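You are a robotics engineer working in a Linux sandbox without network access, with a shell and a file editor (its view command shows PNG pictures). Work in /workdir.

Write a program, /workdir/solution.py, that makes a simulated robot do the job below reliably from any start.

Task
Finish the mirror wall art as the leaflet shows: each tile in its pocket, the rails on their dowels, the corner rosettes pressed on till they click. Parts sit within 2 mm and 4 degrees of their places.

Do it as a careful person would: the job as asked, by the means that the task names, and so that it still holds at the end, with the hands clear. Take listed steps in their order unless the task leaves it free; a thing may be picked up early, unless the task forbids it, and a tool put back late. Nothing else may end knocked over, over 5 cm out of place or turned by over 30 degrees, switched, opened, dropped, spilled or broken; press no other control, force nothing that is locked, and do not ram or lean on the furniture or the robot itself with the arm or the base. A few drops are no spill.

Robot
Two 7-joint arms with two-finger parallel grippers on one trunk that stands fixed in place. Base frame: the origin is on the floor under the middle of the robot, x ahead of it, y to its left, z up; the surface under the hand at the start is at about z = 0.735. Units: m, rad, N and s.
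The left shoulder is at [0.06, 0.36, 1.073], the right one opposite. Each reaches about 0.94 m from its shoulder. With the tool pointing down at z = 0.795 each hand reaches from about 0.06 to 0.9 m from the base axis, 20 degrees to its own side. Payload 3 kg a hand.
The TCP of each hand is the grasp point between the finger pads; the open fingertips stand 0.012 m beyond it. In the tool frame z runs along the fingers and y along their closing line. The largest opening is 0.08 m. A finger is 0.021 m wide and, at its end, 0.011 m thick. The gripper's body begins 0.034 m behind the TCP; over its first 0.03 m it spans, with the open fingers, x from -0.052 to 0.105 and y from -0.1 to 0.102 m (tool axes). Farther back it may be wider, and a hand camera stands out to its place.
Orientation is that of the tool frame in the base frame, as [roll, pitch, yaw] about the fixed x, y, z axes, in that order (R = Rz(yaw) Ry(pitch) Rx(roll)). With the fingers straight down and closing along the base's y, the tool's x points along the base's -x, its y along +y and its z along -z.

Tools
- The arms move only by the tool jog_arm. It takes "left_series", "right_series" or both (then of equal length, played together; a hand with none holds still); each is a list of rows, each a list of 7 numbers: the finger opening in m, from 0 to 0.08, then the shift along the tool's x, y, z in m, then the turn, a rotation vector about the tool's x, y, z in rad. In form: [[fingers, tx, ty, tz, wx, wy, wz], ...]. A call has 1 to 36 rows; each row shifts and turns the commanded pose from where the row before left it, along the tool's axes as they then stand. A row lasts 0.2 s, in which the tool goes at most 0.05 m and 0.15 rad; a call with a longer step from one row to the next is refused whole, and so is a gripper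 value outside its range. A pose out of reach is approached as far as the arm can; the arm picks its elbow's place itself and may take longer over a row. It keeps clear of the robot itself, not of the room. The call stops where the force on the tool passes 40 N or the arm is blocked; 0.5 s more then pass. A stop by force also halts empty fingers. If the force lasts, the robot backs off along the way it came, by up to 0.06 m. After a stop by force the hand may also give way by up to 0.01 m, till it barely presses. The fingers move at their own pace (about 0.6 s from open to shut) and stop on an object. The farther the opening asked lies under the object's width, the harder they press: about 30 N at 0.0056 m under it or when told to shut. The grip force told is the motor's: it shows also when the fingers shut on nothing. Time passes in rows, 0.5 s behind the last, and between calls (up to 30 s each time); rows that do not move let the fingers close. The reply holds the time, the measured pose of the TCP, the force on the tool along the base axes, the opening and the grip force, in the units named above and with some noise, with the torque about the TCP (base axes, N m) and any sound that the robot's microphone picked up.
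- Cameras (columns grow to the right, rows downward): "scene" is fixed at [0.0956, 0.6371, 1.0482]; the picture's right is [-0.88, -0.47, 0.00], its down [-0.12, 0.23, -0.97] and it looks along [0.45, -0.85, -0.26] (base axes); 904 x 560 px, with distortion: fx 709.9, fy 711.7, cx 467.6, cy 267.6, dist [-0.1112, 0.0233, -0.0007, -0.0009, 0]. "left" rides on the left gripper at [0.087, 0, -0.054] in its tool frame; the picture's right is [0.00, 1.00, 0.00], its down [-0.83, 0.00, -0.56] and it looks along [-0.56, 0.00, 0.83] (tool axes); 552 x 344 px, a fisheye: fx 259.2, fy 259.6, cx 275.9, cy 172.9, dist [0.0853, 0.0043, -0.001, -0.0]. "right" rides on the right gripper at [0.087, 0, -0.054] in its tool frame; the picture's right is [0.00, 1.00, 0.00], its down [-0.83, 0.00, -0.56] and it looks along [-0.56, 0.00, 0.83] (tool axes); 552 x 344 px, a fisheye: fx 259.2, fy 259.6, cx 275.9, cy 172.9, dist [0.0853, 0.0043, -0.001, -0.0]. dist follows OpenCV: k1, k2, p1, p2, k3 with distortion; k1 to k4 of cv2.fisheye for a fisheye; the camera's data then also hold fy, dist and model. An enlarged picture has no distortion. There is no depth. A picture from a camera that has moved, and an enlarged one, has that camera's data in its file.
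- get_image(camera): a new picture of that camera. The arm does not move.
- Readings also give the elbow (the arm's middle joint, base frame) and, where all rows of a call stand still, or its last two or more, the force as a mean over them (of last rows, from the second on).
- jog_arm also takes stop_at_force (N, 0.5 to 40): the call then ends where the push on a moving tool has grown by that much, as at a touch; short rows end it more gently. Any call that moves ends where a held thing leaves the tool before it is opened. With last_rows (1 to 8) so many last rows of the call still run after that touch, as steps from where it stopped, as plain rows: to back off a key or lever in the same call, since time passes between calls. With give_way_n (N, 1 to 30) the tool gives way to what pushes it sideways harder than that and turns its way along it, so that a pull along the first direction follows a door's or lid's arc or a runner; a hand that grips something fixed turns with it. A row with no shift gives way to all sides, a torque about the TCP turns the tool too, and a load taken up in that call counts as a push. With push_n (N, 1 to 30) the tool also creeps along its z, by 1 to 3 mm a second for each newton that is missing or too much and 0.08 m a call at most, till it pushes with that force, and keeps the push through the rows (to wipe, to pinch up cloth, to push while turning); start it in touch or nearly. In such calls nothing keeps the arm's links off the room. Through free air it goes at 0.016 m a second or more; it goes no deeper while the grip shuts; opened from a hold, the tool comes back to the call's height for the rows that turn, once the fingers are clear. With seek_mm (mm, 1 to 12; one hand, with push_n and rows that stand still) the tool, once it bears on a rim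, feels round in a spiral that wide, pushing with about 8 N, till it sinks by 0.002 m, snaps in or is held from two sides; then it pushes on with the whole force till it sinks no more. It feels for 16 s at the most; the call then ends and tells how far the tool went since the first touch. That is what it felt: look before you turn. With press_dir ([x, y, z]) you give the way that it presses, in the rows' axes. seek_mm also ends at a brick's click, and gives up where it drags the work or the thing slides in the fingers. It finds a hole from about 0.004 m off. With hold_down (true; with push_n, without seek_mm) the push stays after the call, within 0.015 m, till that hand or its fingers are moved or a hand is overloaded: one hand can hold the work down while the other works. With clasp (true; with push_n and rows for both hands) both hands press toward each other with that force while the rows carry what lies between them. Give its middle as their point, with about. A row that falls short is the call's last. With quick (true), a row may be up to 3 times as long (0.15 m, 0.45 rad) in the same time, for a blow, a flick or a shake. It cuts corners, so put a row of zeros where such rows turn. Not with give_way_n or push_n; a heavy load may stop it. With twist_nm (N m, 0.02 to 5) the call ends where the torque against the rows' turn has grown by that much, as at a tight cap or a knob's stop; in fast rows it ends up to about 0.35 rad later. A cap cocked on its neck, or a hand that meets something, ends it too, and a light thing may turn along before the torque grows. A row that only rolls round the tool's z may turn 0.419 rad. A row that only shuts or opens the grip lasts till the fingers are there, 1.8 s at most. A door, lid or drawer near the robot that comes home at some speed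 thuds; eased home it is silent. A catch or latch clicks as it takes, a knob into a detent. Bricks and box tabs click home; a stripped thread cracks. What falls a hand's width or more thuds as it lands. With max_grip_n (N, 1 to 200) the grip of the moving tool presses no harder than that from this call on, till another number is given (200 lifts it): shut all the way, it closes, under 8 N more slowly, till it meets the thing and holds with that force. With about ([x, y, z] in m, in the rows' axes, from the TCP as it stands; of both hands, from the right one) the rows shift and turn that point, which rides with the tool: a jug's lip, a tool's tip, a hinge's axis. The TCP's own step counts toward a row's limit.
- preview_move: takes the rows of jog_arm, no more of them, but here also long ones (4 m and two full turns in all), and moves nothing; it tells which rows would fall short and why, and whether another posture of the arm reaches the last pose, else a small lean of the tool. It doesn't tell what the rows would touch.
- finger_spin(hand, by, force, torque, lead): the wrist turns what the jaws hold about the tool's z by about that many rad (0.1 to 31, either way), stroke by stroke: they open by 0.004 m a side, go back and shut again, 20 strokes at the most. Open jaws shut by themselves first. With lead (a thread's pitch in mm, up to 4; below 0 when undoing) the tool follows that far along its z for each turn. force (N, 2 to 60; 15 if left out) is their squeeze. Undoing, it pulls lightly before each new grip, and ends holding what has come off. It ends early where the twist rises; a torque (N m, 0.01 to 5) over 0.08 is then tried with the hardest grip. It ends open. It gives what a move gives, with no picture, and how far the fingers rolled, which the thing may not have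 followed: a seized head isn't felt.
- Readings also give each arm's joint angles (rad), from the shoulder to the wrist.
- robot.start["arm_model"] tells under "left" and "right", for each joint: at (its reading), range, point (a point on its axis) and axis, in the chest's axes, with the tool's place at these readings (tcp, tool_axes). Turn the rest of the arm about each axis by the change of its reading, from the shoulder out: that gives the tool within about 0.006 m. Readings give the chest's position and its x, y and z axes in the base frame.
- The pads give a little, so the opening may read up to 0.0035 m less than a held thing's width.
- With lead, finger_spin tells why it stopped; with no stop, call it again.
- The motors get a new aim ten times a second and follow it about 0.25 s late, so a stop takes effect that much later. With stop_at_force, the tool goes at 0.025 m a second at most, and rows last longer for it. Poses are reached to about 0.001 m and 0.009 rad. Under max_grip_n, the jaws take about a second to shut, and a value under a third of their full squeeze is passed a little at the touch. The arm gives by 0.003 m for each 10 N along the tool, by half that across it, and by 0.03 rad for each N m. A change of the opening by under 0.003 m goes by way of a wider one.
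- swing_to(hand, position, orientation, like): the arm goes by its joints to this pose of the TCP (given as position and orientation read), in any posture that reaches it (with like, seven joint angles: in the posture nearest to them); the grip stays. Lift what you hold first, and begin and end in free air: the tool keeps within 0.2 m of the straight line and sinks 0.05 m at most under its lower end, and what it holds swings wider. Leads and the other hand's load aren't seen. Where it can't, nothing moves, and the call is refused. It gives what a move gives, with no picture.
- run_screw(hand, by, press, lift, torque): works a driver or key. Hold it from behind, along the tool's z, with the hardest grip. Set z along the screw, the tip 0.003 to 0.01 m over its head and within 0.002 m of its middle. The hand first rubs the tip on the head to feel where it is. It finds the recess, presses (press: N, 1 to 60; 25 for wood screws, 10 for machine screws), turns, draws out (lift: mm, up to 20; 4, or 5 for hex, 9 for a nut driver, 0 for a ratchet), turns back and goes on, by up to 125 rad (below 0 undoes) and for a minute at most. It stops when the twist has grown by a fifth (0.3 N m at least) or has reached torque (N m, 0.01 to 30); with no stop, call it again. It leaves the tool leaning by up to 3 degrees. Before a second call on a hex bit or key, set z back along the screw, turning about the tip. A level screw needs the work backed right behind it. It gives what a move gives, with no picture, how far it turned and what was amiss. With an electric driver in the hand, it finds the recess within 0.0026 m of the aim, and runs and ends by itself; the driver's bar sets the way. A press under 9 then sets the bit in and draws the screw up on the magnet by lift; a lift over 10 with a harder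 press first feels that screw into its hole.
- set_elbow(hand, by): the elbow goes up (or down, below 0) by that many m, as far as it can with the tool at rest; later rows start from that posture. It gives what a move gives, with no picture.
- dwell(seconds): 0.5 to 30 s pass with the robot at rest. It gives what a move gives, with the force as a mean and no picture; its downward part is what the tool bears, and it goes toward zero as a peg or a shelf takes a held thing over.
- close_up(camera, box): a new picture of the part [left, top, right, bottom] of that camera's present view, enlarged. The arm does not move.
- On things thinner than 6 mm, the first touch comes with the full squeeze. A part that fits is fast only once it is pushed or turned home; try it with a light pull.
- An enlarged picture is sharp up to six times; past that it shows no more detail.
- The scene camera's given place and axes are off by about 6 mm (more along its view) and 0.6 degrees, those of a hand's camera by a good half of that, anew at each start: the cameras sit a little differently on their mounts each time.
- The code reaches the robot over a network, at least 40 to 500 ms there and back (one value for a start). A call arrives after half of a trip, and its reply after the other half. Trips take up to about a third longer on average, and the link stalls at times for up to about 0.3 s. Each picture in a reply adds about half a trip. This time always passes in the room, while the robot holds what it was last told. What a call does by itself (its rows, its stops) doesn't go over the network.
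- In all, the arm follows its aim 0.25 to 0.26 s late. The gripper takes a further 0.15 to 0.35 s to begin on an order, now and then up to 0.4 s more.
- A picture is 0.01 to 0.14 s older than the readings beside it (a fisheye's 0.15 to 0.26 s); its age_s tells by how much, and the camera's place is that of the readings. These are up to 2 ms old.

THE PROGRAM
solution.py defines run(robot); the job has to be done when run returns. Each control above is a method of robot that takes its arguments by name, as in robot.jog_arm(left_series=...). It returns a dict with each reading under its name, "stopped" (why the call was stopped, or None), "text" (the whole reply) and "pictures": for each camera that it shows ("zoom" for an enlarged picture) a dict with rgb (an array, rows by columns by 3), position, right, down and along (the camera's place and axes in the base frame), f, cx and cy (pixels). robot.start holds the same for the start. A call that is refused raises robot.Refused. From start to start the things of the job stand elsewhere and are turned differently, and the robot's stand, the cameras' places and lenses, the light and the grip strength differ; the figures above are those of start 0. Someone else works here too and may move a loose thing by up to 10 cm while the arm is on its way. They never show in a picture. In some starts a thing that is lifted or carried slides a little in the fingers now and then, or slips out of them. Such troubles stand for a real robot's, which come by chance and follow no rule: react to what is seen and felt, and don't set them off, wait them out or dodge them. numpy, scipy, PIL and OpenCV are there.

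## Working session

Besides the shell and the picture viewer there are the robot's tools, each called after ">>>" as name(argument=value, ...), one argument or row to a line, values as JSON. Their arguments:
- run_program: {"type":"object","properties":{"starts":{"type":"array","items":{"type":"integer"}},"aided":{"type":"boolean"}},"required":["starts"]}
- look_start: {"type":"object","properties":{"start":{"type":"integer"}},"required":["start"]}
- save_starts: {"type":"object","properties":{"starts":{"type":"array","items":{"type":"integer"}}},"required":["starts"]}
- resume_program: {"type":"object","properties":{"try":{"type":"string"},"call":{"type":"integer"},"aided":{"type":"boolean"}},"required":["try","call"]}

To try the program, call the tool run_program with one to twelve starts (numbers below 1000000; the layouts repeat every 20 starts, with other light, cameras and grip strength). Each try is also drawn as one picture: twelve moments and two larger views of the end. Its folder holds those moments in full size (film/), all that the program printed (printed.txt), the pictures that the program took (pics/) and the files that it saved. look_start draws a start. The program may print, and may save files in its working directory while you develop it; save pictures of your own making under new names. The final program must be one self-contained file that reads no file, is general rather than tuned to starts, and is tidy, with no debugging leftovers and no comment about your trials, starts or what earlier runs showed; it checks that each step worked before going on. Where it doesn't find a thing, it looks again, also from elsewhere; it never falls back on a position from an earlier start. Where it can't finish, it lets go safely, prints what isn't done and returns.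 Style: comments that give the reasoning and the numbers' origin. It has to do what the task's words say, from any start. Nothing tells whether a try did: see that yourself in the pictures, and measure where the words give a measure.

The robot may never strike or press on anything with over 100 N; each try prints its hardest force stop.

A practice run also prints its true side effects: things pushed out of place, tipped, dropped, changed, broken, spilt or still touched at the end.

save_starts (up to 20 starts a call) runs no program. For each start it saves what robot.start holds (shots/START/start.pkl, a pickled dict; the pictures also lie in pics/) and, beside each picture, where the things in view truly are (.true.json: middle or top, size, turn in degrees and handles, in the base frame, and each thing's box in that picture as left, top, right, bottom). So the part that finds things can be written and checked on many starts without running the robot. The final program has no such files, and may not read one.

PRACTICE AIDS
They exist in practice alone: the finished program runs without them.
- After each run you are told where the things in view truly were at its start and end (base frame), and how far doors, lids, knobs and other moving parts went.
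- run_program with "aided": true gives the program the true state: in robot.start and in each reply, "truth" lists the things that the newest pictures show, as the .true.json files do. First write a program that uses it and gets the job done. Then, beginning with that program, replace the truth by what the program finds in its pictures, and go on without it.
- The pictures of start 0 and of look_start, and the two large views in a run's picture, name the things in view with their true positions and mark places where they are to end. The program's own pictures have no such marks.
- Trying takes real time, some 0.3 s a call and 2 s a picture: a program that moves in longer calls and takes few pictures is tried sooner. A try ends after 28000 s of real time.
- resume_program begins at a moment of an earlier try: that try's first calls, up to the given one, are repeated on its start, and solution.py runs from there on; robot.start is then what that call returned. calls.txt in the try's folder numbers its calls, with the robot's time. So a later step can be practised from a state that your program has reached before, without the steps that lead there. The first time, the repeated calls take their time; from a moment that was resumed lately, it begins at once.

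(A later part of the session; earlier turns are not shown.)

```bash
rep('g_job.py','    def insert(self, seat, goal):','    def insert(self, arm, seat, goal):','        arm, shape, entry = self.right, seat.shape, ENTRY[seat.shape.kind]\n','        shape, entry = seat.shape, ENTRY[seat.shape.kind]\n',
'''            if self.push_home(seat, goal):
                return self.let_go(arm)
''','''            if self.push_home(arm, seat, goal):
                return
''','    def push_home(self, seat, goal):','    def push_home(self, arm, seat, goal):','        arm, entry = self.right, ENTRY[seat.shape.kind]\n','        entry = ENTRY[seat.shape.kind]\n',
'''            return left() < entry / 2
        return left() < 0.4 * entry or self.sits(arm.look(), seat)
''','''            return arm.clicked or left() < 2 * MM
        # A tile that has slid down between the pads ends as high as one on the rim, so the picture decides.
        return left() < 0.45 * entry or (seat.shape.kind == "tile" and self.sits(arm.look(), seat))
''','        arm, seat, shape = self.right, self.open_seat, self.open_seat.shape\n','        seat, shape = self.open_seat, self.open_seat.shape\n',
'else yaw_and_lean(arm.pose)[0]','else yaw_and_lean(self.working.pose)[0]')
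cut('g_job.py','    def mount_next(','    def free_hands(','''    def mount_next(self):
        """Puts one more part of the leaflet's present step in place, or else brings one nearer.

        A cramped arm is used only if moving the part does not help.
        """
        empty, awkward = [seat for seat in SEATS if seat not in self.filled], []
        for thing in self.candidates([seat for seat in empty if seat.step == empty[0].step]):
            if self.mount(thing, ROOMY if thing.moves < 2 else 0.0):
                return
            awkward.append(thing)
        for act, need in ((self.bring_near, ROOMY), (self.mount, 0.0), (self.bring_near, 0.0)):
            if any(act(thing, need) for thing in awkward):
                return
        raise Trouble(f"no part for step {empty[0].step} is " + ("within reach" if awkward else "found"))

    def mount(self, thing, need):
        """Takes a thing straight to its seat; returns whether an arm has a way for that."""
        ways = [(arm, way) for arm in self.arms for way in self.onto_seats(arm, thing, thing.pose)[:8]]
        way = self.rehearse(thing, sorted(ways, key=lambda item: item[1][0] + 0.4 * (item[0] is not self.working)), need)
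        if not way:
            return False
        arm, grip, opening, goal, seat = way
        self.take(arm, thing, grip, opening)
        self.insert(arm, seat, goal)
        left_at, clicked = arm.pose, arm.clicked
        self.let_go(arm)
        self.things.remove(thing)
        if self.check(clicked):
            return True
        # It rides high, or it is not the part it seemed to be: it is taken out just as it was left.
        arm.grip = thing.shape.width + 6 * MM
        self.travel(arm, shifted(left_at, UP * HOVER))
        arm.settle(shifted(left_at, UP * HOVER))
        self.grasp(arm, thing, left_at @ inverse(grip), grip)
        raise Trouble(f"the {seat.shape.name} is not in its seat")

''')
rep('g_job.py','''    def check(self):
        """Looks at the seat last worked on, a rail's from the side; returns whether its part is in it."""
''','''    def check(self, clicked=False):
        """Looks at the seat last worked on, a rail's from the side; returns whether its part is in it."""
''','            if self.sits(view, seat):\n                self.filled','            if clicked or self.sits(view, seat):\n                self.filled')
rep('d_survey.py','self.guesses, self.settled, self.looks, self.doubt = guesses, False, 0, 0.0','self.guesses, self.settled, self.looks, self.moves, self.doubt = guesses, False, 0, 0, 0.0',
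'        self.guesses = [(1.0, self.shape, pose)]\n','        self.guesses, self.moves = [(1.0, self.shape, pose)], self.moves + 1\n')
E
python3 _e.py; python3 - <<'E'
s=open('kin2.py').read()
s=s.replace("j.bot=b\n","j.bot=b; j.right,j.left=j.arms\n")
s=s.replace("""    def insert(s,seat,goal):
        a=s.right; s.travel(a,goal@inverse(a.held)); a.load=None; a.move(shifted(a.pose,UP*HOVER)); s.open_seat=seat
        if 'lean 0.00 open 12' not in s.note: s.bot.out.append(f'  {s.note} -> seat{SEATS.index(seat)}')""","""    def insert(s,a,seat,goal):
        s.travel(a,shifted(goal@inverse(a.held),UP*(CRUISE-.01-goal[2,3]))); a.move(goal@inverse(a.held),step=.005); s.open_seat=seat; s.bot.seq+=a.side[0].upper()
        if 'lean 0.00' not in s.note or 'open 4' in s.note: s.bot.out.append(f'  {a.side} {s.note} -> seat{SEATS.index(seat)}')
    def let_go(s,a): a.load=None; a.move(shifted(a.pose,UP*HOVER),step=.015)
    def turn_to(s,arm):
        if arm is not s.working: s.bot.seq+='|'
        Job.turn_to(s,arm)""")
s=s.replace("s.raises=0\n","s.raises=0; s.seq=''\n")
s=s.replace("arm.move(t.pose@grip); arm.load","arm.move(t.pose@grip,step=.005); arm.load").replace("arm.move(shifted(tool,shift));","arm.move(shifted(tool,shift),step=.005);")
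s=s.replace("""    try:
        for k in range(40):""","""    try:
        for a in j.arms:
            j.bot.looks=0; j.calibrate(a); j.bot.seq+=str(j.bot.looks)
        for k in range(40):""")
s=s.replace("Arm.look=lambda self,points=None:1","""def _look(self,points=None): self.robot.looks=getattr(self.robot,'looks',0)+1; return 1
Arm.look=_look
L.fit_pose=lambda v,m,p,*a:(p,1)
L.calibrate=lambda s,p,k:(MOUNT.copy(),p,0)""")
s=s.replace("swings {j.bot.swings} cpu","swings {j.bot.swings} {j.bot.seq} cpu")
open('kin2.py','w').write(s)
E
export OMP_NUM_THREADS=1 OPENBLAS_NUM_THREADS=1; timeout 570 python3 kin2.py 14 12 4 11 13 6 8 18 | cut -c1-190
```

```text
L14 filled 13 worst -0.081 swings 15 4|4LLL|R|L|RR|LLL|RRR cpu 77 slowest 16
  !! left gap -0.045@(30, 5) miss 0.000 low 0.000 hand 0.020 from [0.39 0.1  0.86] to [0.38 0.1  0.78] q [ 0.8  0.3 -0.1  2.6  0.1  0.2  1.6] load None
  !! left gap -0.078@(30, 5) miss 0.000 low 0.000 hand 0.020 from [0.38 0.1  0.78] to [0.38 0.1  0.75] q [ 0.7  0.4 -0.   2.6  0.1  0.1  1.6] load None
  !! left gap -0.078@(29, 5) miss 0.000 low 0.000 hand 0.020 from [0.38 0.1  0.75] to [ 0.36 -0.11  0.8 ] q [ 0.6  0.5  0.3  2.2 -0.3  0.5 -0.1] load silver tile 53 x 30
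  !! left gap -0.063@(28, 5) miss 0.000 low 0.000 hand 0.020 from [ 0.36 -0.11  0.8 ] to [ 0.36 -0.11  0.77] q [ 0.7  0.6  0.3  2.2 -0.4  0.4 -0.1] load silver tile 53 x 30
  !! left gap -0.063@(29, 5) miss 0.000 low 0.000 hand 0.020 from [ 0.36 -0.11  0.77] to [ 0.36 -0.11  0.8 ] q [ 0.6  0.5  0.3  2.2 -0.3  0.5 -0.1] load None
  !! left gap -0.027@(28, 5) miss 0.000 low 0.000 hand 0.020 from [ 0.36 -0.11  0.8 ] to [ 0.36 -0.1   0.9 ] q [ 0.7  0.4  0.4  2.  -0.3  1.1 -0.2] load None
  !! left gap -0.018@(2, 5) miss 0.000 low 0.000 hand 0.020 from [0.66 0.11 0.86] to [0.3  0.02 0.86] q [ 1.9  0.2 -0.9  2.5  0.3  0.8 -0.2] load None
  !! left gap -0.054@(19, 5) miss 0.001 low 0.000 hand 0.020 from [0.48 0.25 1.01] to [0.3  0.03 0.78] q [ 0.2  0.4  0.6  2.6 -0.8  0.3 -1.4] load None
  !! left gap -0.073@(30, 5) miss 0.000 low 0.000 hand 0.020 from [0.3  0.03 0.78] to [0.3  0.03 0.75] q [ 0.3  0.5  0.4  2.6 -0.9  0.2 -1.3] load None
  !! left gap -0.073@(29, 5) miss 0.000 low 0.000 hand 0.020 from [0.3  0.03 0.75] to [ 0.38 -0.2   0.8 ] q [ 0.7  0.7  0.4  1.8 -0.4  0.7 -0.1] load silver tile 50 x 30
  !! left gap -0.038@(27, 5) miss 0.000 low 0.000 hand 0.020 from [ 0.38 -0.2   0.8 ] to [ 0.38 -0.2   0.77] q [ 0.7  0.8  0.3  1.8 -0.4  0.6 -0.1] load silver tile 50 x 30
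  !! left gap -0.038@(28, 5) miss 0.000 low 0.000 hand 0.020 from [ 0.38 -0.2   0.77] to [ 0.38 -0.2   0.8 ] q [ 0.7  0.7  0.3  1.8 -0.4  0.7 -0.1] load None
  !! left gap -0.002@(27, 5) miss 0.000 low 0.000 hand 0.020 from [ 0.38 -0.2   0.8 ] to [ 0.38 -0.2   0.9 ] q [ 0.8  0.7  0.4  1.5 -0.3  1.3 -0.1] load None
  !! left gap -0.056@(12, 5) miss 0.000 low 0.000 hand 0.020 from [0.45 0.14 0.86] to [0.45 0.14 0.78] q [ 0.2  0.4  0.2  2.5 -0.3  0.3 -1. ] load None
  !! left gap -0.076@(30, 5) miss 0.000 low 0.000 hand 0.020 from [0.45 0.14 0.78] to [0.45 0.14 0.75] q [ 0.3  0.4  0.2  2.5 -0.3  0.2 -0.9] load None
  !! left gap -0.076@(29, 5) miss 0.000 low 0.000 hand 0.020 from [0.45 0.14 0.75] to [ 0.37 -0.15  0.8 ] q [ 0.3  0.8  0.8  2.  -0.8  0.7 -3. ] load gold tile 60 x 30
  !! left gap -0.039@(28, 5) miss 0.000 low 0.000 hand 0.020 from [ 0.37 -0.15  0.8 ] to [ 0.37 -0.15  0.77] q [ 0.3  0.8  0.7  1.9 -0.9  0.7 -2.9] load gold tile 60 x 30
  !! left gap -0.039@(29, 5) miss 0.000 low 0.000 hand 0.020 from [ 0.37 -0.15  0.77] to [ 0.37 -0.15  0.8 ] q [ 0.3  0.8  0.8  2.  -0.8  0.7 -3. ] load None
  !! left gap -0.003@(28, 5) miss 0.000 low 0.000 hand 0.020 from [ 0.37 -0.15  0.8 ] to [ 0.39 -0.18  0.9 ] q [ 0.3  0.6  0.8  1.9 -0.6  0.8 -2.5] load None
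  !! left gap -0.012@(30, 5) miss 0.000 low 0.000 hand 0.019 from [0.67 0.1  0.78] to [0.67 0.1  0.75] q [ 1.   1.  -0.7  1.6  0.8  0.8 -1.4] load None
  !! left gap -0.021@(29, 5) miss 0.000 low 0.000 hand 0.005 from [0.67 0.1  0.75] to [0.67 0.1  0.75] q [ 0.9  1.  -0.5  1.6  0.7  0.7 -2.1] load black tile 61 x 30
  !! left gap -0.021@(30, 5) miss 0.000 low 0.000 hand 0.005 from [0.67 0.1  0.75] to [0.67 0.1  0.78] q [ 0.9  0.9 -0.6  1.7  0.6  0.8 -2.1] load None
  FERRY left black tile 61 x 30 [0.67 0.1 ] lean 0.00 open 12 -> [0.67 0.1 ]
  !! left gap -0.053@(16, 5) miss 0.003 low 0.000 hand 0.020 from [0.42 0.4  1.3 ] to [0.45 0.25 0.78] q [ 1.1  0.4 -0.6  2.6  0.8  0.3  0.7] load None
  !! left gap -0.071@(30, 5) miss 0.000 low 0.000 hand 0.020 from [0.45 0.25 0.78] to [0.45 0.25 0.75] q [ 1.   0.5 -0.5  2.6  1.   0.3  0.6] load None
  !! left gap -0.071@(29, 5) miss 0.000 low 0.000 hand 0.020 from [0.45 0.25 0.75] to [ 0.4 -0.1  0.8] q [ 1.2  0.5 -0.2  2.1  0.2  0.5 -0.6] load gold tile 47 x 20
  !! left gap -0.061@(24, 5) miss 0.000 low 0.000 hand 0.020 from [ 0.4 -0.1  0.8] to [ 0.4  -0.1   0.77] q [ 1.1  0.6 -0.2  2.1  0.2  0.5 -0.6] load gold tile 47 x 20
  !! left gap -0.061@(25, 5) miss 0.000 low 0.000 hand 0.020 from [ 0.4  -0.1   0.77] to [ 0.4 -0.1  0.8] q [ 1.2  0.5 -0.2  2.1  0.2  0.5 -0.6] load None
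  !! left gap -0.025@(24, 5) miss 0.000 low 0.000 hand 0.020 from [ 0.4 -0.1  0.8] to [ 0.4 -0.1  0.9] q [ 1.3  0.4 -0.3  1.9  0.   1.1 -0.4] load None
  !! left gap -0.050@(15, 5) miss 0.000 low 0.000 hand 0.020 from [0.48 0.25 1.01] to [0.43 0.03 0.78] q [ 0.5  0.4  0.2  2.4 -0.2  0.3 -2.1] load None
  !! left gap -0.071@(30, 5) miss 0.000 low 0.000 hand 0.020 from [0.43 0.03 0.78] to [0.43 0.03 0.75] q [ 0.6  0.5  0.1  2.4 -0.2  0.3 -2. ] load None
  !! left gap -0.071@(29, 5) miss 0.000 low 0.000 hand 0.020 from [0.43 0.03 0.75] to [ 0.34 -0.22  0.8 ] q [ 1.2  0.7 -0.1  1.8  0.1  0.6 -0.3] load silver tile 45 x 24
  !! left gap -0.049@(23, 5) miss 0.000 low 0.000 hand 0.020 from [ 0.34 -0.22  0.8 ] to [ 0.34 -0.22  0.77] q [ 1.2  0.7 -0.1  1.8  0.1  0.6 -0.3] load silver tile 45 x 24
  !! left gap -0.049@(24, 5) miss 0.000 low 0.000 hand 0.020 from [ 0.34 -0.22  0.77] to [ 0.34 -0.22  0.8 ] q [ 1.2  0.7 -0.1  1.8  0.1  0.6 -0.3] load None
  !! left gap -0.018@(23, 5) miss 0.000 low 0.000 hand 0.020 from [ 0.34 -0.22  0.8 ] to [ 0.34 -0.21  0.9 ] q [ 1.2  0.6 -0.1  1.6 -0.   1.2 -0.2] load None
  !! left gap -0.050@(30, 5) miss 0.000 low 0.000 hand 0.020 from [0.48 0.25 1.01] to [0.26 0.11 0.78] q [ 0.9  0.2  0.   2.9 -0.1  0.  -2.9] load None
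  !! left gap -0.079@(30, 5) miss 0.000 low 0.000 hand 0.020 from [0.26 0.11 0.78] to [0.26 0.11 0.75] q [ 0.9  0.3 -0.   2.9 -0.1 -0.1 -2.9] load None
  !! left gap -0.079@(29, 5) miss 0.000 low 0.000 hand 0.020 from [0.26 0.11 0.75] to [ 0.35 -0.26  0.8 ] q [ 1.4  0.8 -0.3  1.6  0.3  0.7 -0.4] load gold tile 58 x 24
  !! left gap -0.029@(20, 5) miss 0.000 low 0.000 hand 0.020 from [ 0.35 -0.26  0.8 ] to [ 0.35 -0.26  0.77] q [ 1.4  0.9 -0.3  1.6  0.3  0.7 -0.4] load gold tile 58 x 24
  !! left gap -0.029@(21, 5) miss 0.000 low 0.000 hand 0.020 from [ 0.35 -0.26  0.77] to [ 0.35 -0.26  0.8 ] q [ 1.4  0.8 -0.3  1.6  0.3  0.7 -0.4] load None
  !! left gap -0.001@(24, 5) miss 0.000 low 0.000 hand 0.020 from [ 0.35 -0.26  0.8 ] to [ 0.35 -0.26  0.9 ] q [ 1.4  0.8 -0.3  1.3  0.2  1.4 -0.3] load None
  !! left gap -0.048@(30, 5) miss 0.000 low 0.000 hand 0.020 from [0.36 0.19 0.86] to [0.35 0.2  0.78] q [ 1.1  0.2 -0.4  2.8  0.7  0.1 -0. ] load None
  !! left gap -0.079@(30, 5) miss 0.000 low 0.000 hand 0.020 from [0.35 0.2  0.78] to [0.35 0.2  0.75] q [ 0.9  0.4 -0.1  2.8  1.   0.1 -0.2] load None
  !! left gap -0.079@(29, 5) miss 0.001 low 0.000 hand 0.020 from [0.35 0.2  0.75] to [ 0.33 -0.17  0.8 ] q [ 1.4  0.6 -0.2  2.   0.2  0.6 -0.4] load black tile 55 x 24
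  !! left gap -0.060@(27, 5) miss 0.000 low 0.000 hand 0.020 from [ 0.33 -0.17  0.8 ] to [ 0.33 -0.17  0.77] q [ 1.3  0.7 -0.2  2.   0.3  0.5 -0.4] load black tile 55 x 24
  !! left gap -0.060@(28, 5) miss 0.000 low 0.000 hand 0.020 from [ 0.33 -0.17  0.77] to [ 0.33 -0.17  0.8 ] q [ 1.3  0.6 -0.2  2.   0.3  0.6 -0.4] load None
  !! left gap -0.027@(21, 5) miss 0.000 low 0.000 hand 0.020 from [ 0.33 -0.17  0.8 ] to [ 0.33 -0.17  0.9 ] q [ 1.4  0.5 -0.3  1.8  0.1  1.2 -0.3] load None
  right long rail [ 0.38 -0.43] lean 0.50 open 12 -> seat11
  !! right gap 0.061@(5, 5) miss 0.048 low 0.048 hand 0.014 from [ 0.37 -0.46  0.93] to [ 0.36 -0.53  0.76] q [-2.8 -0.5  2.7  2.6  2.1 -0.1 -0.8] load None
  DRAG right short rail [ 0.359 -0.517] wall 74 hook lean 0.30 shift [-19.  98.]
  raise elbow
  !! right gap -0.081@(0, 3) miss 0.565 low 0.000 hand 0.020 from [ 0.34 -0.44  0.81] to [ 0.48 -0.25  1.01] q [-2.4  0.   2.9  2.6  2.9 -0.6 -1.5] load None
  right short rail [ 0.34 -0.42] lean 0.25 open 12 -> seat12
  TROUBLE no part for step 5 is within reach
L12 filled 18 worst -0.080 swings 13 4|4L|RRRRRR|LLL|RRRRRRR|L cpu 65 slowest 15
  !! left gap -0.049@(30, 5) miss 0.000 low 0.000 hand 0.020 from [0.26 0.06 0.86] to [0.26 0.06 0.78] q [ 1.   0.2 -0.   2.8 -0.   0.1 -0.5] load None
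  !! left gap -0.080@(30, 5) miss 0.000 low 0.000 hand 0.020 from [0.26 0.06 0.78] to [0.26 0.06 0.75] q [ 1.   0.3 -0.   2.8 -0.   0.  -0.5] load None
  !! left gap -0.080@(29, 5) miss 0.000 low 0.000 hand 0.020 from [0.26 0.06 0.75] to [ 0.34 -0.15  0.8 ] q [ 0.6  0.6  0.5  2.1 -0.5  0.6 -3.1] load gold tile 60 x 30
  !! left gap -0.051@(28, 5) miss 0.000 low 0.000 hand 0.020 from [ 0.34 -0.15  0.8 ] to [ 0.34 -0.15  0.77] q [ 0.6  0.7  0.4  2.  -0.5  0.5 -3. ] load gold tile 60 x 30
  !! left gap -0.051@(29, 5) miss 0.000 low 0.000 hand 0.020 from [ 0.34 -0.15  0.77] to [ 0.34 -0.15  0.8 ] q [ 0.6  0.6  0.5  2.  -0.5  0.6 -3.1] load None
  !! left gap -0.016@(28, 5) miss 0.000 low 0.000 hand 0.020 from [ 0.34 -0.15  0.8 ] to [ 0.36 -0.18  0.9 ] q [ 0.6  0.4  0.4  2.  -0.3  0.7 -2.6] load None
  !! left gap -0.022@(4, 4) miss 0.000 low 0.000 hand 0.020 from [0.45 0.14 0.9 ] to [0.65 0.14 0.86] q [ 0.1  0.6  0.2  1.9 -0.   0.7  1.3] load None
  !! left gap -0.029@(4, 4) miss 0.000 low 0.000 hand 0.019 from [0.65 0.14 0.86] to [0.42 0.4  1.3 ] q [-0.1 -0.6 -0.   2.  -0.   1.7 -0.1] load None
  right silver tile 50 x 30 [0.66 0.16] lean 0.25 open 12 -> seat2
  !! left gap -0.057@(11, 5) miss 0.000 low 0.000 hand 0.020 from [0.42 0.4  1.3 ] to [0.37 0.06 0.78] q [ 0.5  0.3  0.2  2.6 -0.3  0.2 -0.6] load None
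  !! left gap -0.076@(30, 5) miss 0.000 low 0.000 hand 0.020 from [0.37 0.06 0.78] to [0.37 0.06 0.75] q [ 0.6  0.4  0.1  2.5 -0.3  0.2 -0.6] load None
  !! left gap -0.076@(29, 5) miss 0.000 low 0.000 hand 0.020 from [0.37 0.06 0.75] to [ 0.31 -0.22  0.8 ] q [ 0.9  0.7  0.2  1.9 -0.3  0.6 -0. ] load silver tile 45 x 24
  !! left gap -0.046@(21, 5) miss 0.000 low 0.000 hand 0.020 from [ 0.31 -0.22  0.8 ] to [ 0.31 -0.22  0.77] q [ 0.9  0.7  0.2  1.9 -0.3  0.6  0. ] load silver tile 45 x 24
  !! left gap -0.046@(22, 5) miss 0.000 low 0.000 hand 0.020 from [ 0.31 -0.22  0.77] to [ 0.31 -0.22  0.8 ] q [ 0.9  0.7  0.2  1.9 -0.3  0.6 -0. ] load None
  !! left gap -0.019@(23, 5) miss 0.000 low 0.000 hand 0.020 from [ 0.31 -0.22  0.8 ] to [ 0.31 -0.21  0.9 ] q [ 1.   0.6  0.3  1.6 -0.2  1.2 -0. ] load None
  !! left gap -0.050@(30, 5) miss 0.000 low 0.000 hand 0.020 from [0.4  0.26 0.86] to [0.39 0.26 0.78] q [ 0.3  0.2 -0.   2.8  0.   0.1 -2.7] load None
  !! left gap -0.080@(30, 5) miss 0.000 low 0.000 hand 0.020 from [0.39 0.26 0.78] to [0.39 0.26 0.75] q [ 0.3  0.3 -0.   2.8  0.  -0.  -2.7] load None
  !! left gap -0.080@(29, 5) miss 0.000 low 0.000 hand 0.020 from [0.39 0.26 0.75] to [ 0.3  -0.18  0.8 ] q [ 1.2  0.5 -0.1  2.1  0.1  0.5 -0.2] load black tile 55 x 24
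  !! left gap -0.059@(20, 5) miss 0.000 low 0.000 hand 0.020 from [ 0.3  -0.18  0.8 ] to [ 0.3  -0.18  0.77] q [ 1.2  0.6 -0.1  2.   0.1  0.5 -0.2] load black tile 55 x 24
  !! left gap -0.059@(21, 5) miss 0.000 low 0.000 hand 0.020 from [ 0.3  -0.18  0.77] to [ 0.3  -0.18  0.8 ] q [ 1.2  0.6 -0.1  2.1  0.1  0.5 -0.2] load None
  !! left gap -0.032@(21, 5) miss 0.000 low 0.000 hand 0.020 from [ 0.3  -0.18  0.8 ] to [ 0.3  -0.17  0.9 ] q [ 1.3  0.5 -0.1  1.8 -0.   1.1 -0.2] load None
  !! left gap -0.030@(14, 5) miss 0.000 low 0.000 hand 0.020 from [ 0.3  -0.17  0.9 ] to [0.25 0.21 0.78] q [ 1.   0.1 -0.4  2.9  0.3  0.7  0. ] load None
  !! left gap -0.062@(30, 5) miss 0.000 low 0.000 hand 0.020 from [0.25 0.21 0.78] to [0.25 0.21 0.75] q [ 1.   0.3 -0.3  2.8  0.5  0.6 -0.1] load None
  !! left gap -0.062@(29, 5) miss 0.000 low 0.000 hand 0.020 from [0.25 0.21 0.75] to [0.3  0.22 0.75] q [ 0.9  0.3 -0.4  2.8  1.   0.7  0. ] load gold tile 58 x 24
  !! left gap -0.059@(30, 5) miss 0.000 low 0.000 hand 0.020 from [0.3  0.22 0.75] to [0.3  0.22 0.78] q [ 1.   0.2 -0.5  2.8  0.8  0.7  0.1] load None
  FERRY left gold tile 58 x 24 [0.25 0.21] lean 0.50 open 12 -> [0.3  0.22]
  !! left gap -0.029@(14, 5) miss 0.000 low 0.000 hand 0.020 from [0.3  0.22 0.78] to [0.3  0.22 0.86] q [ 1.  -0.2 -0.5  2.9 -0.1  0.7  0.1] load None
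  !! left gap -0.047@(14, 5) miss 0.000 low 0.000 hand 0.020 from [0.48 0.25 1.01] to [0.3  0.22 0.79] q [-0.3  0.1  0.7  3.   0.5  0.3  0.5] load None
  !! left gap -0.063@(30, 5) miss 0.000 low 0.000 hand 0.020 from [0.3  0.22 0.79] to [0.3  0.22 0.76] q [-0.1  0.3  0.6  2.9  0.4  0.1  0.6] load None
  !! left gap -0.063@(29, 5) miss 0.000 low 0.000 hand 0.020 from [0.3  0.22 0.76] to [ 0.32 -0.26  0.81] q [ 0.7  1.   0.7  1.4 -0.7  1.2  0.2] load gold tile 58 x 24
  left gold tile 58 x 24 [0.3  0.22] lean 0.25 open 12 -> seat9
  right long rail [ 0.37 -0.39] lean 0.25 open 6 -> seat10
  right long rail [ 0.38 -0.43] lean 0.50 open 12 -> seat11
  right short rail [ 0.31 -0.47] lean 0.25 open 12 -> seat12
  DRAG right short rail [ 0.45  -0.521] wall 69 hook lean 0.30 shift [  2. 100.]
L4 filled 6 worst -0.080 swings 1 4|4LLLLLL cpu 29 slowest 2
  !! left gap -0.051@(20, 5) miss 0.000 low 0.000 hand 0.020 from [0.42 0.02 0.86] to [0.42 0.02 0.78] q [ 0.9  0.4 -0.1  2.4  0.1  0.3 -0.3] load None
  !! left gap -0.072@(33, 5) miss 0.000 low 0.000 hand 0.020 from [0.42 0.02 0.78] to [0.42 0.02 0.75] q [ 0.9  0.5 -0.1  2.4  0.1  0.3 -0.3] load None
  !! left gap -0.072@(32, 5) miss 0.000 low 0.000 hand 0.020 from [0.42 0.02 0.75] to [ 0.36 -0.27  0.8 ] q [ 1.1  0.8  0.   1.6 -0.   0.8 -0.2] load silver tile 50 x 30
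  !! left gap -0.027@(31, 5) miss 0.000 low 0.000 hand 0.020 from [ 0.36 -0.27  0.8 ] to [ 0.36 -0.27  0.77] q [ 1.1  0.9  0.   1.6 -0.   0.7 -0.2] load silver tile 50 x 30
  !! left gap -0.027@(32, 5) miss 0.000 low 0.000 hand 0.020 from [ 0.36 -0.27  0.77] to [ 0.36 -0.27  0.8 ] q [ 1.1  0.8  0.   1.6 -0.   0.7 -0.2] load None
  !! left gap -0.055@(22, 5) miss 0.000 low 0.000 hand 0.020 from [ 0.29 -0.02  0.86] to [ 0.28 -0.01  0.78] q [ 1.   0.3 -0.   2.6  0.   0.2 -0.5] load None
  !! left gap -0.077@(33, 5) miss 0.000 low 0.000 hand 0.020 from [ 0.28 -0.01  0.78] to [ 0.28 -0.01  0.75] q [ 1.   0.4 -0.   2.6  0.   0.2 -0.5] load None
  !! left gap -0.077@(32, 5) miss 0.000 low 0.000 hand 0.020 from [ 0.28 -0.01  0.75] to [ 0.35 -0.22  0.8 ] q [ 1.1  0.7 -0.   1.8  0.   0.6 -0.2] load gold tile 60 x 30
  !! left gap -0.053@(31, 5) miss 0.000 low 0.000 hand 0.020 from [ 0.35 -0.22  0.8 ] to [ 0.35 -0.22  0.77] q [ 1.1  0.7 -0.   1.8  0.   0.6 -0.2] load gold tile 60 x 30
  !! left gap -0.053@(32, 5) miss 0.000 low 0.000 hand 0.020 from [ 0.35 -0.22  0.77] to [ 0.35 -0.22  0.8 ] q [ 1.1  0.7 -0.   1.8  0.   0.6 -0.2] load None
  !! left gap -0.017@(31, 5) miss 0.000 low 0.000 hand 0.020 from [ 0.35 -0.22  0.8 ] to [ 0.35 -0.21  0.9 ] q [ 1.2  0.6 -0.1  1.5 -0.   1.3 -0.2] load None
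  !! left gap -0.048@(33, 5) miss 0.000 low 0.000 hand 0.020 from [0.29 0.06 0.86] to [0.29 0.06 0.78] q [ 1.   0.2 -0.1  2.8  0.1  0.1 -0.9] load None
< truncated lines 105-294 >
... 0.1 -2.4] load None
  !! left gap -0.078@(30, 5) miss 0.000 low 0.000 hand 0.020 from [0.44 0.22 0.75] to [ 0.31 -0.26  0.8 ] q [ 1.5  0.8 -0.4  1.7  0.4  0.7 -0.4] load gold tile 58 x 24
  !! left gap -0.031@(21, 5) miss 0.000 low 0.000 hand 0.020 from [ 0.31 -0.26  0.8 ] to [ 0.31 -0.26  0.77] q [ 1.5  0.8 -0.4  1.7  0.4  0.7 -0.5] load gold tile 58 x 24
  !! left gap -0.031@(22, 5) miss 0.000 low 0.000 hand 0.020 from [ 0.31 -0.26  0.77] to [ 0.31 -0.26  0.8 ] q [ 1.5  0.8 -0.4  1.7  0.4  0.7 -0.4] load None
  !! left gap -0.003@(24, 5) miss 0.000 low 0.000 hand 0.020 from [ 0.31 -0.26  0.8 ] to [ 0.31 -0.25  0.9 ] q [ 1.5  0.8 -0.5  1.4  0.3  1.3 -0.3] load None
  !! left gap -0.051@(14, 5) miss 0.000 low 0.000 hand 0.020 from [0.31 0.02 0.86] to [0.31 0.02 0.78] q [ 1.4  0.3 -0.4  2.6  0.5  0.2 -1.1] load None
  !! left gap -0.076@(31, 5) miss 0.000 low 0.000 hand 0.020 from [0.31 0.02 0.78] to [0.31 0.02 0.75] q [ 1.3  0.4 -0.3  2.6  0.6  0.2 -1.2] load None
  !! left gap -0.076@(30, 5) miss 0.000 low 0.000 hand 0.020 from [0.31 0.02 0.75] to [ 0.29 -0.17  0.8 ] q [ 1.1  0.5  0.1  2.1 -0.1  0.5 -3.3] load black tile 55 x 24
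  !! left gap -0.060@(20, 5) miss 0.000 low 0.000 hand 0.020 from [ 0.29 -0.17  0.8 ] to [ 0.29 -0.17  0.77] q [ 1.1  0.6  0.1  2.1 -0.1  0.5 -3.3] load black tile 55 x 24
  !! left gap -0.060@(21, 5) miss 0.000 low 0.000 hand 0.020 from [ 0.29 -0.17  0.77] to [ 0.29 -0.17  0.8 ] q [ 1.1  0.5  0.1  2.1 -0.1  0.5 -3.3] load None
  !! left gap -0.033@(21, 5) miss 0.000 low 0.000 hand 0.020 from [ 0.29 -0.17  0.8 ] to [ 0.32 -0.2   0.9 ] q [ 1.2  0.4 -0.1  2.1 -0.   0.6 -2.8] load None
  right long rail [ 0.42 -0.44] lean 0.50 open 12 -> seat11
  FERRY right short rail [ 0.39 -0.48] lean 0.25 open 12 -> [ 0.38 -0.46]
  DRAG right short rail [ 0.377 -0.535] wall 55 hook lean 0.50 shift [-16.  99.]
  right short rail [ 0.36 -0.44] lean 0.25 open 12 -> seat12
  !! left gap -0.013@(7, 5) miss 0.000 low 0.000 hand 0.006 from [0.48 0.25 1.01] to [0.65 0.09 0.8 ] q [ 0.9  0.7 -0.5  1.8  0.9  0.7 -1.8] load None
  !! left gap -0.019@(7, 5) miss 0.000 low 0.000 hand 0.006 from [0.65 0.09 0.8 ] to [0.65 0.09 0.77] q [ 0.8  0.8 -0.5  1.8  0.9  0.7 -1.8] load None
  !! left gap -0.018@(30, 5) miss 0.000 low 0.000 hand 0.006 from [0.65 0.09 0.77] to [0.62 0.1  0.77] q [ 0.9  0.7 -0.4  1.9  1.   0.6 -1.9] load rosette
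  !! left gap -0.028@(7, 5) miss 0.000 low 0.000 hand 0.020 from [0.62 0.1  0.77] to [0.62 0.1  0.8 ] q [ 0.9  0.7 -0.5  2.   0.9  0.7 -1.8] load None
  FERRY left rosette [0.65 0.09] lean 0.25 open 12 -> [0.62 0.1 ]
  !! left gap -0.021@(7, 5) miss 0.001 low 0.000 hand 0.020 from [0.62 0.1  0.8 ] to [0.48 0.25 1.01] q [ 1.1 -0.4 -0.9  2.5 -0.4  0.9 -0.9] load None
  !! left gap -0.041@(2, 5) miss 0.000 low 0.000 hand 0.019 from [0.48 0.25 1.01] to [0.6  0.1  0.86] q [0.4 0.5 0.1 2.  0.  0.8 0.6] load None
  !! left gap -0.041@(2, 5) miss 0.000 low 0.000 hand 0.019 from [0.6  0.1  0.86] to [0.48 0.25 1.01] q [ 0.2 -0.3  0.   2.5  0.   0.9  0.6] load None
  !! left gap -0.056@(31, 5) miss 0.000 low 0.000 hand 0.019 from [0.48 0.25 1.01] to [0.62 0.1  0.8 ] q [ 0.9  0.7 -0.5  2.2 -0.3 -0.1 -2.2] load None
  !! left gap -0.087@(31, 5) miss 0.000 low 0.000 hand 0.007 from [0.62 0.1  0.8 ] to [0.62 0.1  0.77] q [ 0.9  0.7 -0.5  2.2 -0.3 -0.1 -2.2] load None
  !! left gap -0.087@(30, 5) miss 0.000 low 0.000 hand 0.007 from [0.62 0.1  0.77] to [ 0.24 -0.31  0.82] q [ 1.5  0.9 -0.4  1.3  0.8  1.3  0.8] load rosette
  left rosette [0.62 0.1 ] lean 0.50 open 12 -> seat15
L8 filled 6 worst -0.092 swings 1 4|3L|RRR|L|R| cpu 37 slowest 10
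  !! left gap -0.019@(1, 5) miss 0.000 low 0.000 hand 0.020 from [0.71 0.02 0.85] to [0.74 0.01 0.78] q [ 0.2  1.2  0.5  1.1 -0.5  1.  -1.3] load None
  !! left gap -0.017@(1, 5) miss 0.000 low 0.000 hand 0.020 from [0.74 0.01 0.78] to [0.74 0.01 0.75] q [ 0.2  1.2  0.4  1.  -0.5  1.  -1.3] load None
  !! left gap -0.019@(1, 5) miss 0.000 low 0.000 hand 0.020 from [0.74 0.01 0.75] to [ 0.54 -0.21  0.8 ] q [ 0.6  1.   0.4  1.3 -0.4  0.9 -0.3] load silver tile 53 x 30
  !! left gap -0.007@(14, 5) miss 0.000 low 0.000 hand 0.020 from [0.42 0.4  1.3 ] to [0.7  0.12 0.78] q [ 0.2  0.8  0.1  1.6 -0.2  0.7  0. ] load None
  !! left gap -0.029@(34, 5) miss 0.000 low 0.000 hand 0.018 from [0.7  0.12 0.78] to [0.7  0.12 0.75] q [ 0.2  0.9  0.1  1.6 -0.2  0.7  0. ] load None
  !! left gap -0.029@(33, 5) miss 0.000 low 0.000 hand 0.018 from [0.7  0.12 0.75] to [ 0.58 -0.21  0.8 ] q [ 0.6  1.1  0.3  1.1 -0.4  1.  -0.3] load gold tile 47 x 20
  !! left gap -0.051@(22, 5) miss 0.000 low 0.000 hand 0.005 from [0.48 0.25 1.01] to [0.86 0.03 0.82] q [ 0.3  1.2  0.1  1.1 -0.2  0.2  0.1] load None
  !! left gap -0.092@(34, 5) miss 0.000 low 0.000 hand 0.005 from [0.86 0.03 0.82] to [0.86 0.03 0.76] q [ 0.4  1.4  0.1  0.9 -0.2  0.1  0.1] load None
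  !! left gap -0.092@(34, 5) miss 0.000 low 0.000 hand 0.005 from [0.86 0.03 0.76] to [ 0.84 -0.02  0.76] q [ 0.4  1.4 -0.   0.9 -0.1  0.2  0.2] load None
  !! left gap -0.090@(34, 5) miss 0.000 low 0.000 hand 0.005 from [ 0.84 -0.02  0.76] to [ 0.84 -0.02  0.78] q [ 0.4  1.3 -0.   1.  -0.1  0.2  0.2] load None
  DRAG left silver tile 57 x 20 [0.86  0.022] wall 711 press lean 0.70 shift [-19. -46.]
  !! left gap -0.070@(34, 5) miss 0.000 low 0.000 hand 0.005 from [ 0.84 -0.02  0.78] to [0.79 0.   0.84] q [ 0.4  1.   0.1  1.2 -0.1  0.7  0.1] load None
  TROUBLE no part for step 3 is within reach
L18 filled 13 worst -0.080 swings 7 4|4LLLLLLLLLL|RRR cpu 61 slowest 23
  !! left gap -0.040@(2, 5) miss 0.000 low 0.000 hand 0.020 from [ 0.27 -0.2   0.95] to [ 0.66 -0.01  0.86] q [ 0.6  0.8 -0.   1.5 -0.   1.  -0.6] load None
  !! left gap -0.015@(2, 5) miss 0.000 low 0.000 hand 0.005 from [ 0.66 -0.01  0.86] to [ 0.67 -0.03  0.79] q [ 0.6  1.  -0.2  1.2  0.4  1.1  0.6] load None
  !! left gap -0.007@(2, 5) miss 0.000 low 0.000 hand 0.005 from [ 0.67 -0.03  0.79] to [ 0.67 -0.03  0.76] q [ 0.6  1.1 -0.2  1.2  0.4  1.1  0.6] load None
  !! left gap -0.010@(2, 5) miss 0.000 low 0.000 hand 0.005 from [ 0.67 -0.03  0.76] to [ 0.35 -0.25  0.81] q [ 1.1  0.9  0.1  1.4 -0.1  1.1 -0.2] load silver tile 50 x 30
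  left silver tile 50 x 30 [ 0.67 -0.03] lean 0.25 open 12 -> seat2
  !! left gap -0.005@(2, 5) miss 0.000 low 0.000 hand 0.020 from [ 0.35 -0.25  0.9 ] to [0.55 0.05 0.86] q [ 0.7  0.5 -0.2  1.9  0.1  1.1 -0.1] load None
  !! left gap -0.038@(12, 5) miss 0.000 low 0.000 hand 0.020 from [0.55 0.05 0.86] to [0.54 0.05 0.78] q [ 0.5  0.6  0.1  2.1 -0.1  0.5 -1.3] load None
  !! left gap -0.071@(12, 5) miss 0.000 low 0.000 hand 0.020 from [0.54 0.05 0.78] to [0.54 0.05 0.75] q [ 0.5  0.6  0.1  2.1 -0.1  0.4 -1.3] load None
  !! left gap -0.060@(30, 5) miss 0.000 low 0.000 hand 0.020 from [0.54 0.05 0.75] to [ 0.34 -0.2   0.8 ] q [ 1.1  0.6  0.   1.9 -0.   0.6 -0.2] load gold tile 60 x 30
  !! left gap -0.057@(29, 5) miss 0.000 low 0.000 hand 0.020 from [ 0.34 -0.2   0.8 ] to [ 0.34 -0.2   0.77] q [ 1.1  0.7  0.   1.9 -0.   0.6 -0.2] load gold tile 60 x 30
  !! left gap -0.057@(30, 5) miss 0.000 low 0.000 hand 0.020 from [ 0.34 -0.2   0.77] to [ 0.34 -0.2   0.8 ] q [ 1.1  0.6  0.   1.9 -0.   0.6 -0.2] load None
  !! left gap -0.021@(29, 5) miss 0.000 low 0.000 hand 0.020 from [ 0.34 -0.2   0.8 ] to [ 0.34 -0.2   0.9 ] q [ 1.1  0.6  0.   1.6 -0.1  1.2 -0.2] load None
  !! left gap -0.046@(15, 5) miss 0.000 low 0.000 hand 0.020 from [0.48 0.02 0.86] to [0.47 0.03 0.78] q [ 0.7  0.5  0.   2.3 -0.   0.4 -1.1] load None
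  !! left gap -0.069@(15, 5) miss 0.000 low 0.000 hand 0.020 from [0.47 0.03 0.78] to [0.47 0.03 0.75] q [ 0.7  0.6  0.   2.3 -0.   0.3 -1.1] load None
  !! left gap -0.067@(30, 5) miss 0.000 low 0.000 hand 0.020 from [0.47 0.03 0.75] to [ 0.36 -0.3   0.8 ] q [ 0.8  1.   0.5  1.4 -0.5  0.9 -3.1] load black tile 61 x 30
  !! left gap -0.053@(10, 5) miss 0.000 low 0.000 hand 0.020 from [0.33 0.08 0.86] to [0.33 0.09 0.78] q [ 0.6  0.3  0.1  2.7 -0.2  0.2 -2.6] load None
  !! left gap -0.079@(31, 5) miss 0.000 low 0.000 hand 0.020 from [0.33 0.09 0.78] to [0.33 0.09 0.75] q [ 0.7  0.4  0.1  2.7 -0.3  0.1 -2.6] load None
  !! left gap -0.079@(30, 5) miss 0.000 low 0.000 hand 0.020 from [0.33 0.09 0.75] to [ 0.33 -0.15  0.8 ] q [ 1.2  0.5 -0.1  2.1  0.1  0.5 -0.4] load silver tile 53 x 30
  !! left gap -0.063@(28, 5) miss 0.000 low 0.000 hand 0.020 from [ 0.33 -0.15  0.8 ] to [ 0.33 -0.15  0.77] q [ 1.2  0.6 -0.1  2.1  0.1  0.5 -0.4] load silver tile 53 x 30
  !! left gap -0.062@(29, 5) miss 0.000 low 0.000 hand 0.020 from [ 0.33 -0.15  0.77] to [ 0.33 -0.15  0.8 ] q [ 1.2  0.5 -0.1  2.1  0.1  0.5 -0.4] load None
  !! left gap -0.033@(28, 5) miss 0.000 low 0.000 hand 0.020 from [ 0.33 -0.15  0.8 ] to [ 0.33 -0.15  0.9 ] q [ 1.3  0.5 -0.2  1.8 -0.   1.1 -0.3] load None
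  !! left gap -0.058@(11, 5) miss 0.000 low 0.000 hand 0.020 from [0.39 0.19 0.86] to [0.39 0.19 0.78] q [ 0.9  0.3 -0.3  2.8  0.6  0.2  1. ] load None
  !! left gap -0.079@(31, 5) miss 0.000 low 0.000 hand 0.020 from [0.39 0.19 0.78] to [0.39 0.19 0.75] q [ 0.8  0.4 -0.1  2.7  0.7  0.1  0.8] load None
  !! left gap -0.079@(30, 5) miss 0.000 low 0.000 hand 0.020 from [0.39 0.19 0.75] to [ 0.38 -0.15  0.8 ] q [ 1.   0.6 -0.   2.   0.   0.6 -0.4] load gold tile 47 x 20
  !! left gap -0.057@(25, 5) miss 0.000 low 0.000 hand 0.020 from [ 0.38 -0.15  0.8 ] to [ 0.38 -0.15  0.77] q [ 1.   0.6 -0.   2.   0.   0.5 -0.4] load gold tile 47 x 20
  !! left gap -0.057@(26, 5) miss 0.000 low 0.000 hand 0.020 from [ 0.38 -0.15  0.77] to [ 0.38 -0.15  0.8 ] q [ 1.   0.6 -0.   2.   0.   0.5 -0.4] load None
  !! left gap -0.025@(27, 5) miss 0.000 low 0.000 hand 0.020 from [ 0.38 -0.15  0.8 ] to [ 0.37 -0.15  0.9 ] q [ 1.1  0.5 -0.1  1.8 -0.1  1.2 -0.3] load None
  !! left gap -0.054@(7, 5) miss 0.000 low 0.000 hand 0.020 from [0.46 0.12 0.86] to [0.45 0.12 0.78] q [ 0.9  0.4 -0.2  2.5  0.3  0.3  0.2] load None
  !! left gap -0.074@(31, 5) miss 0.000 low 0.000 hand 0.020 from [0.45 0.12 0.78] to [0.45 0.12 0.75] q [ 0.8  0.5 -0.2  2.5  0.4  0.2  0.1] load None
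  !! left gap -0.074@(30, 5) miss 0.000 low 0.000 hand 0.020 from [0.45 0.12 0.75] to [ 0.38 -0.19  0.8 ] q [ 1.   0.7 -0.   1.9  0.   0.6 -0.3] load black tile 40 x 20
  !! left gap -0.047@(24, 5) miss 0.000 low 0.000 hand 0.020 from [ 0.38 -0.19  0.8 ] to [ 0.38 -0.19  0.77] q [ 1.   0.7 -0.   1.8  0.   0.6 -0.3] load black tile 40 x 20
  !! left gap -0.047@(25, 5) miss 0.000 low 0.000 hand 0.020 from [ 0.38 -0.19  0.77] to [ 0.38 -0.19  0.8 ] q [ 1.   0.7 -0.   1.9  0.   0.6 -0.3] load None
  !! left gap -0.020@(25, 5) miss 0.000 low 0.000 hand 0.020 from [ 0.38 -0.19  0.8 ] to [ 0.38 -0.18  0.9 ] q [ 1.1  0.6 -0.   1.6 -0.1  1.2 -0.3] load None
  !! left gap -0.049@(31, 5) miss 0.000 low 0.000 hand 0.020 from [0.27 0.07 0.86] to [0.27 0.08 0.78] q [ 1.   0.2 -0.   2.8  0.1  0.1 -0.8] load None
  !! left gap -0.080@(31, 5) miss 0.000 low 0.000 hand 0.020 from [0.27 0.08 0.78] to [0.27 0.08 0.75] q [ 1.   0.3 -0.   2.8  0.1  0.  -0.9] load None
  !! left gap -0.080@(30, 5) miss 0.000 low 0.000 hand 0.020 from [0.27 0.08 0.75] to [ 0.39 -0.23  0.8 ] q [ 1.2  0.8 -0.1  1.7  0.1  0.7 -0.4] load silver tile 57 x 20
  !! left gap -0.033@(23, 5) miss 0.000 low 0.000 hand 0.020 from [ 0.39 -0.23  0.8 ] to [ 0.39 -0.23  0.77] q [ 1.2  0.8 -0.1  1.7  0.1  0.7 -0.4] load silver tile 57 x 20
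  !! left gap -0.033@(24, 5) miss 0.000 low 0.000 hand 0.020 from [ 0.39 -0.23  0.77] to [ 0.39 -0.23  0.8 ] q [ 1.2  0.8 -0.1  1.7  0.1  0.7 -0.4] load None
  !! left gap -0.006@(26, 5) miss 0.000 low 0.000 hand 0.020 from [ 0.39 -0.23  0.8 ] to [ 0.39 -0.23  0.9 ] q [ 1.2  0.8 -0.2  1.4  0.   1.3 -0.3] load None
  !! left gap -0.045@(12, 5) miss 0.000 low 0.000 hand 0.020 from [ 0.4  -0.03  0.86] to [ 0.4  -0.03  0.78] q [ 1.2  0.5 -0.3  2.3  0.4  0.4  0.3] load None
  !! left gap -0.070@(12, 5) miss 0.000 low 0.000 hand 0.020 from [ 0.4  -0.03  0.78] to [ 0.4  -0.03  0.75] q [ 1.1  0.6 -0.2  2.3  0.4  0.3  0.2] load None
  !! left gap -0.066@(30, 5) miss 0.000 low 0.000 hand 0.020 from [ 0.4  -0.03  0.75] to [ 0.32 -0.31  0.8 ] q [ 1.3  0.9 -0.1  1.5  0.1  0.8 -0.2] load gold tile 58 x 24
  !! left gap -0.018@(6, 5) miss 0.000 low 0.000 hand 0.020 from [ 0.32 -0.31  0.8 ] to [ 0.32 -0.31  0.77] q [ 1.3  0.9 -0.1  1.4  0.1  0.8 -0.2] load gold tile 58 x 24
  !! left gap -0.018@(6, 5) miss 0.000 low 0.000 hand 0.020 from [ 0.32 -0.31  0.77] to [ 0.32 -0.31  0.8 ] q [ 1.3  0.9 -0.1  1.5  0.1  0.8 -0.2] load None
  !! left gap -0.046@(9, 5) miss 0.000 low 0.000 hand 0.020 from [0.33 0.22 0.86] to [0.32 0.23 0.79] q [ 1.1  0.1 -0.5  2.9 -0.3  0.3 -0.4] load None
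  !! left gap -0.063@(31, 5) miss 0.000 low 0.000 hand 0.020 from [0.32 0.23 0.79] to [0.32 0.23 0.76] q [ 1.   0.3 -0.4  2.9 -0.1  0.2 -0.5] load None
  !! left gap -0.063@(30, 5) miss 0.000 low 0.000 hand 0.020 from [0.32 0.23 0.76] to [ 0.3  -0.22  0.81] q [ 1.4  0.8 -0.2  1.6  0.1  1.  -0.3] load black tile 55 x 24
  !! left gap -0.018@(22, 5) miss 0.000 low 0.000 hand 0.020 from [ 0.3  -0.22  0.81] to [ 0.3  -0.22  0.77] q [ 1.4  0.8 -0.2  1.6  0.2  1.  -0.3] load black tile 55 x 24
  left black tile 55 x 24 [0.32 0.23] lean 0.25 open 12 -> seat7
  !! left gap -0.018@(23, 5) miss 0.000 low 0.000 hand 0.020 from [ 0.3  -0.22  0.77] to [ 0.3  -0.22  0.8 ] q [ 1.4  0.8 -0.2  1.6  0.1  1.  -0.3] load None
  !! left gap -0.056@(3, 4) miss 0.000 low 0.000 hand 0.004 from [ 0.3  -0.22  0.9 ] to [0.62 0.15 0.76] q [ 1.   0.9 -0.7  1.8  0.7  0.9  1.2] load None
  !! left gap -0.056@(3, 4) miss 0.000 low 0.000 hand 0.004 from [0.62 0.15 0.76] to [0.58 0.06 0.76] q [ 1.1  0.9 -0.7  1.8  0.7  0.9  1.3] load None
  DRAG left silver tile 45 x 24 [0.626 0.147] wall 786 press lean 0.20 shift [-38. -92.]
  !! left gap -0.025@(10, 5) miss 0.000 low 0.000 hand 0.020 from [0.59 0.05 0.86] to [0.59 0.05 0.78] q [ 0.9  0.7 -0.3  2.   0.4  0.6 -0.6] load None
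  !! left gap -0.057@(10, 5) miss 0.000 low 0.000 hand 0.020 from [0.59 0.05 0.78] to [0.59 0.05 0.75] q [ 0.8  0.7 -0.3  1.9  0.4  0.5 -0.6] load None
  !! left gap -0.047@(30, 5) miss 0.000 low 0.000 hand 0.020 from [0.59 0.05 0.75] to [ 0.31 -0.27  0.8 ] q [ 0.9  0.8  0.4  1.7 -0.4  0.7 -3.1] load silver tile 45 x 24
  !! left gap -0.037@(28, 5) miss 0.000 low 0.000 hand 0.020 from [ 0.31 -0.27  0.8 ] to [ 0.31 -0.27  0.77] q [ 0.9  0.9  0.4  1.7 -0.4  0.7 -3.1] load silver tile 45 x 24
  !! left gap -0.037@(29, 5) miss 0.000 low 0.000 hand 0.020 from [ 0.31 -0.27  0.77] to [ 0.31 -0.27  0.8 ] q [ 0.9  0.8  0.4  1.7 -0.4  0.7 -3.1] load None
  !! left gap -0.001@(21, 5) miss 0.000 low 0.000 hand 0.020 from [ 0.31 -0.27  0.8 ] to [ 0.34 -0.29  0.9 ] q [ 0.9  0.6  0.3  1.6 -0.3  0.8 -2.6] load None
  right long rail [ 0.38 -0.47] lean 0.50 open 12 -> seat11
  DRAG right short rail [ 0.323 -0.54 ] wall 100 hook lean 0.30 shift [26. 97.]
  right short rail [ 0.35 -0.44] lean 0.25 open 12 -> seat12
  TROUBLE no part for step 5 is within reach
```

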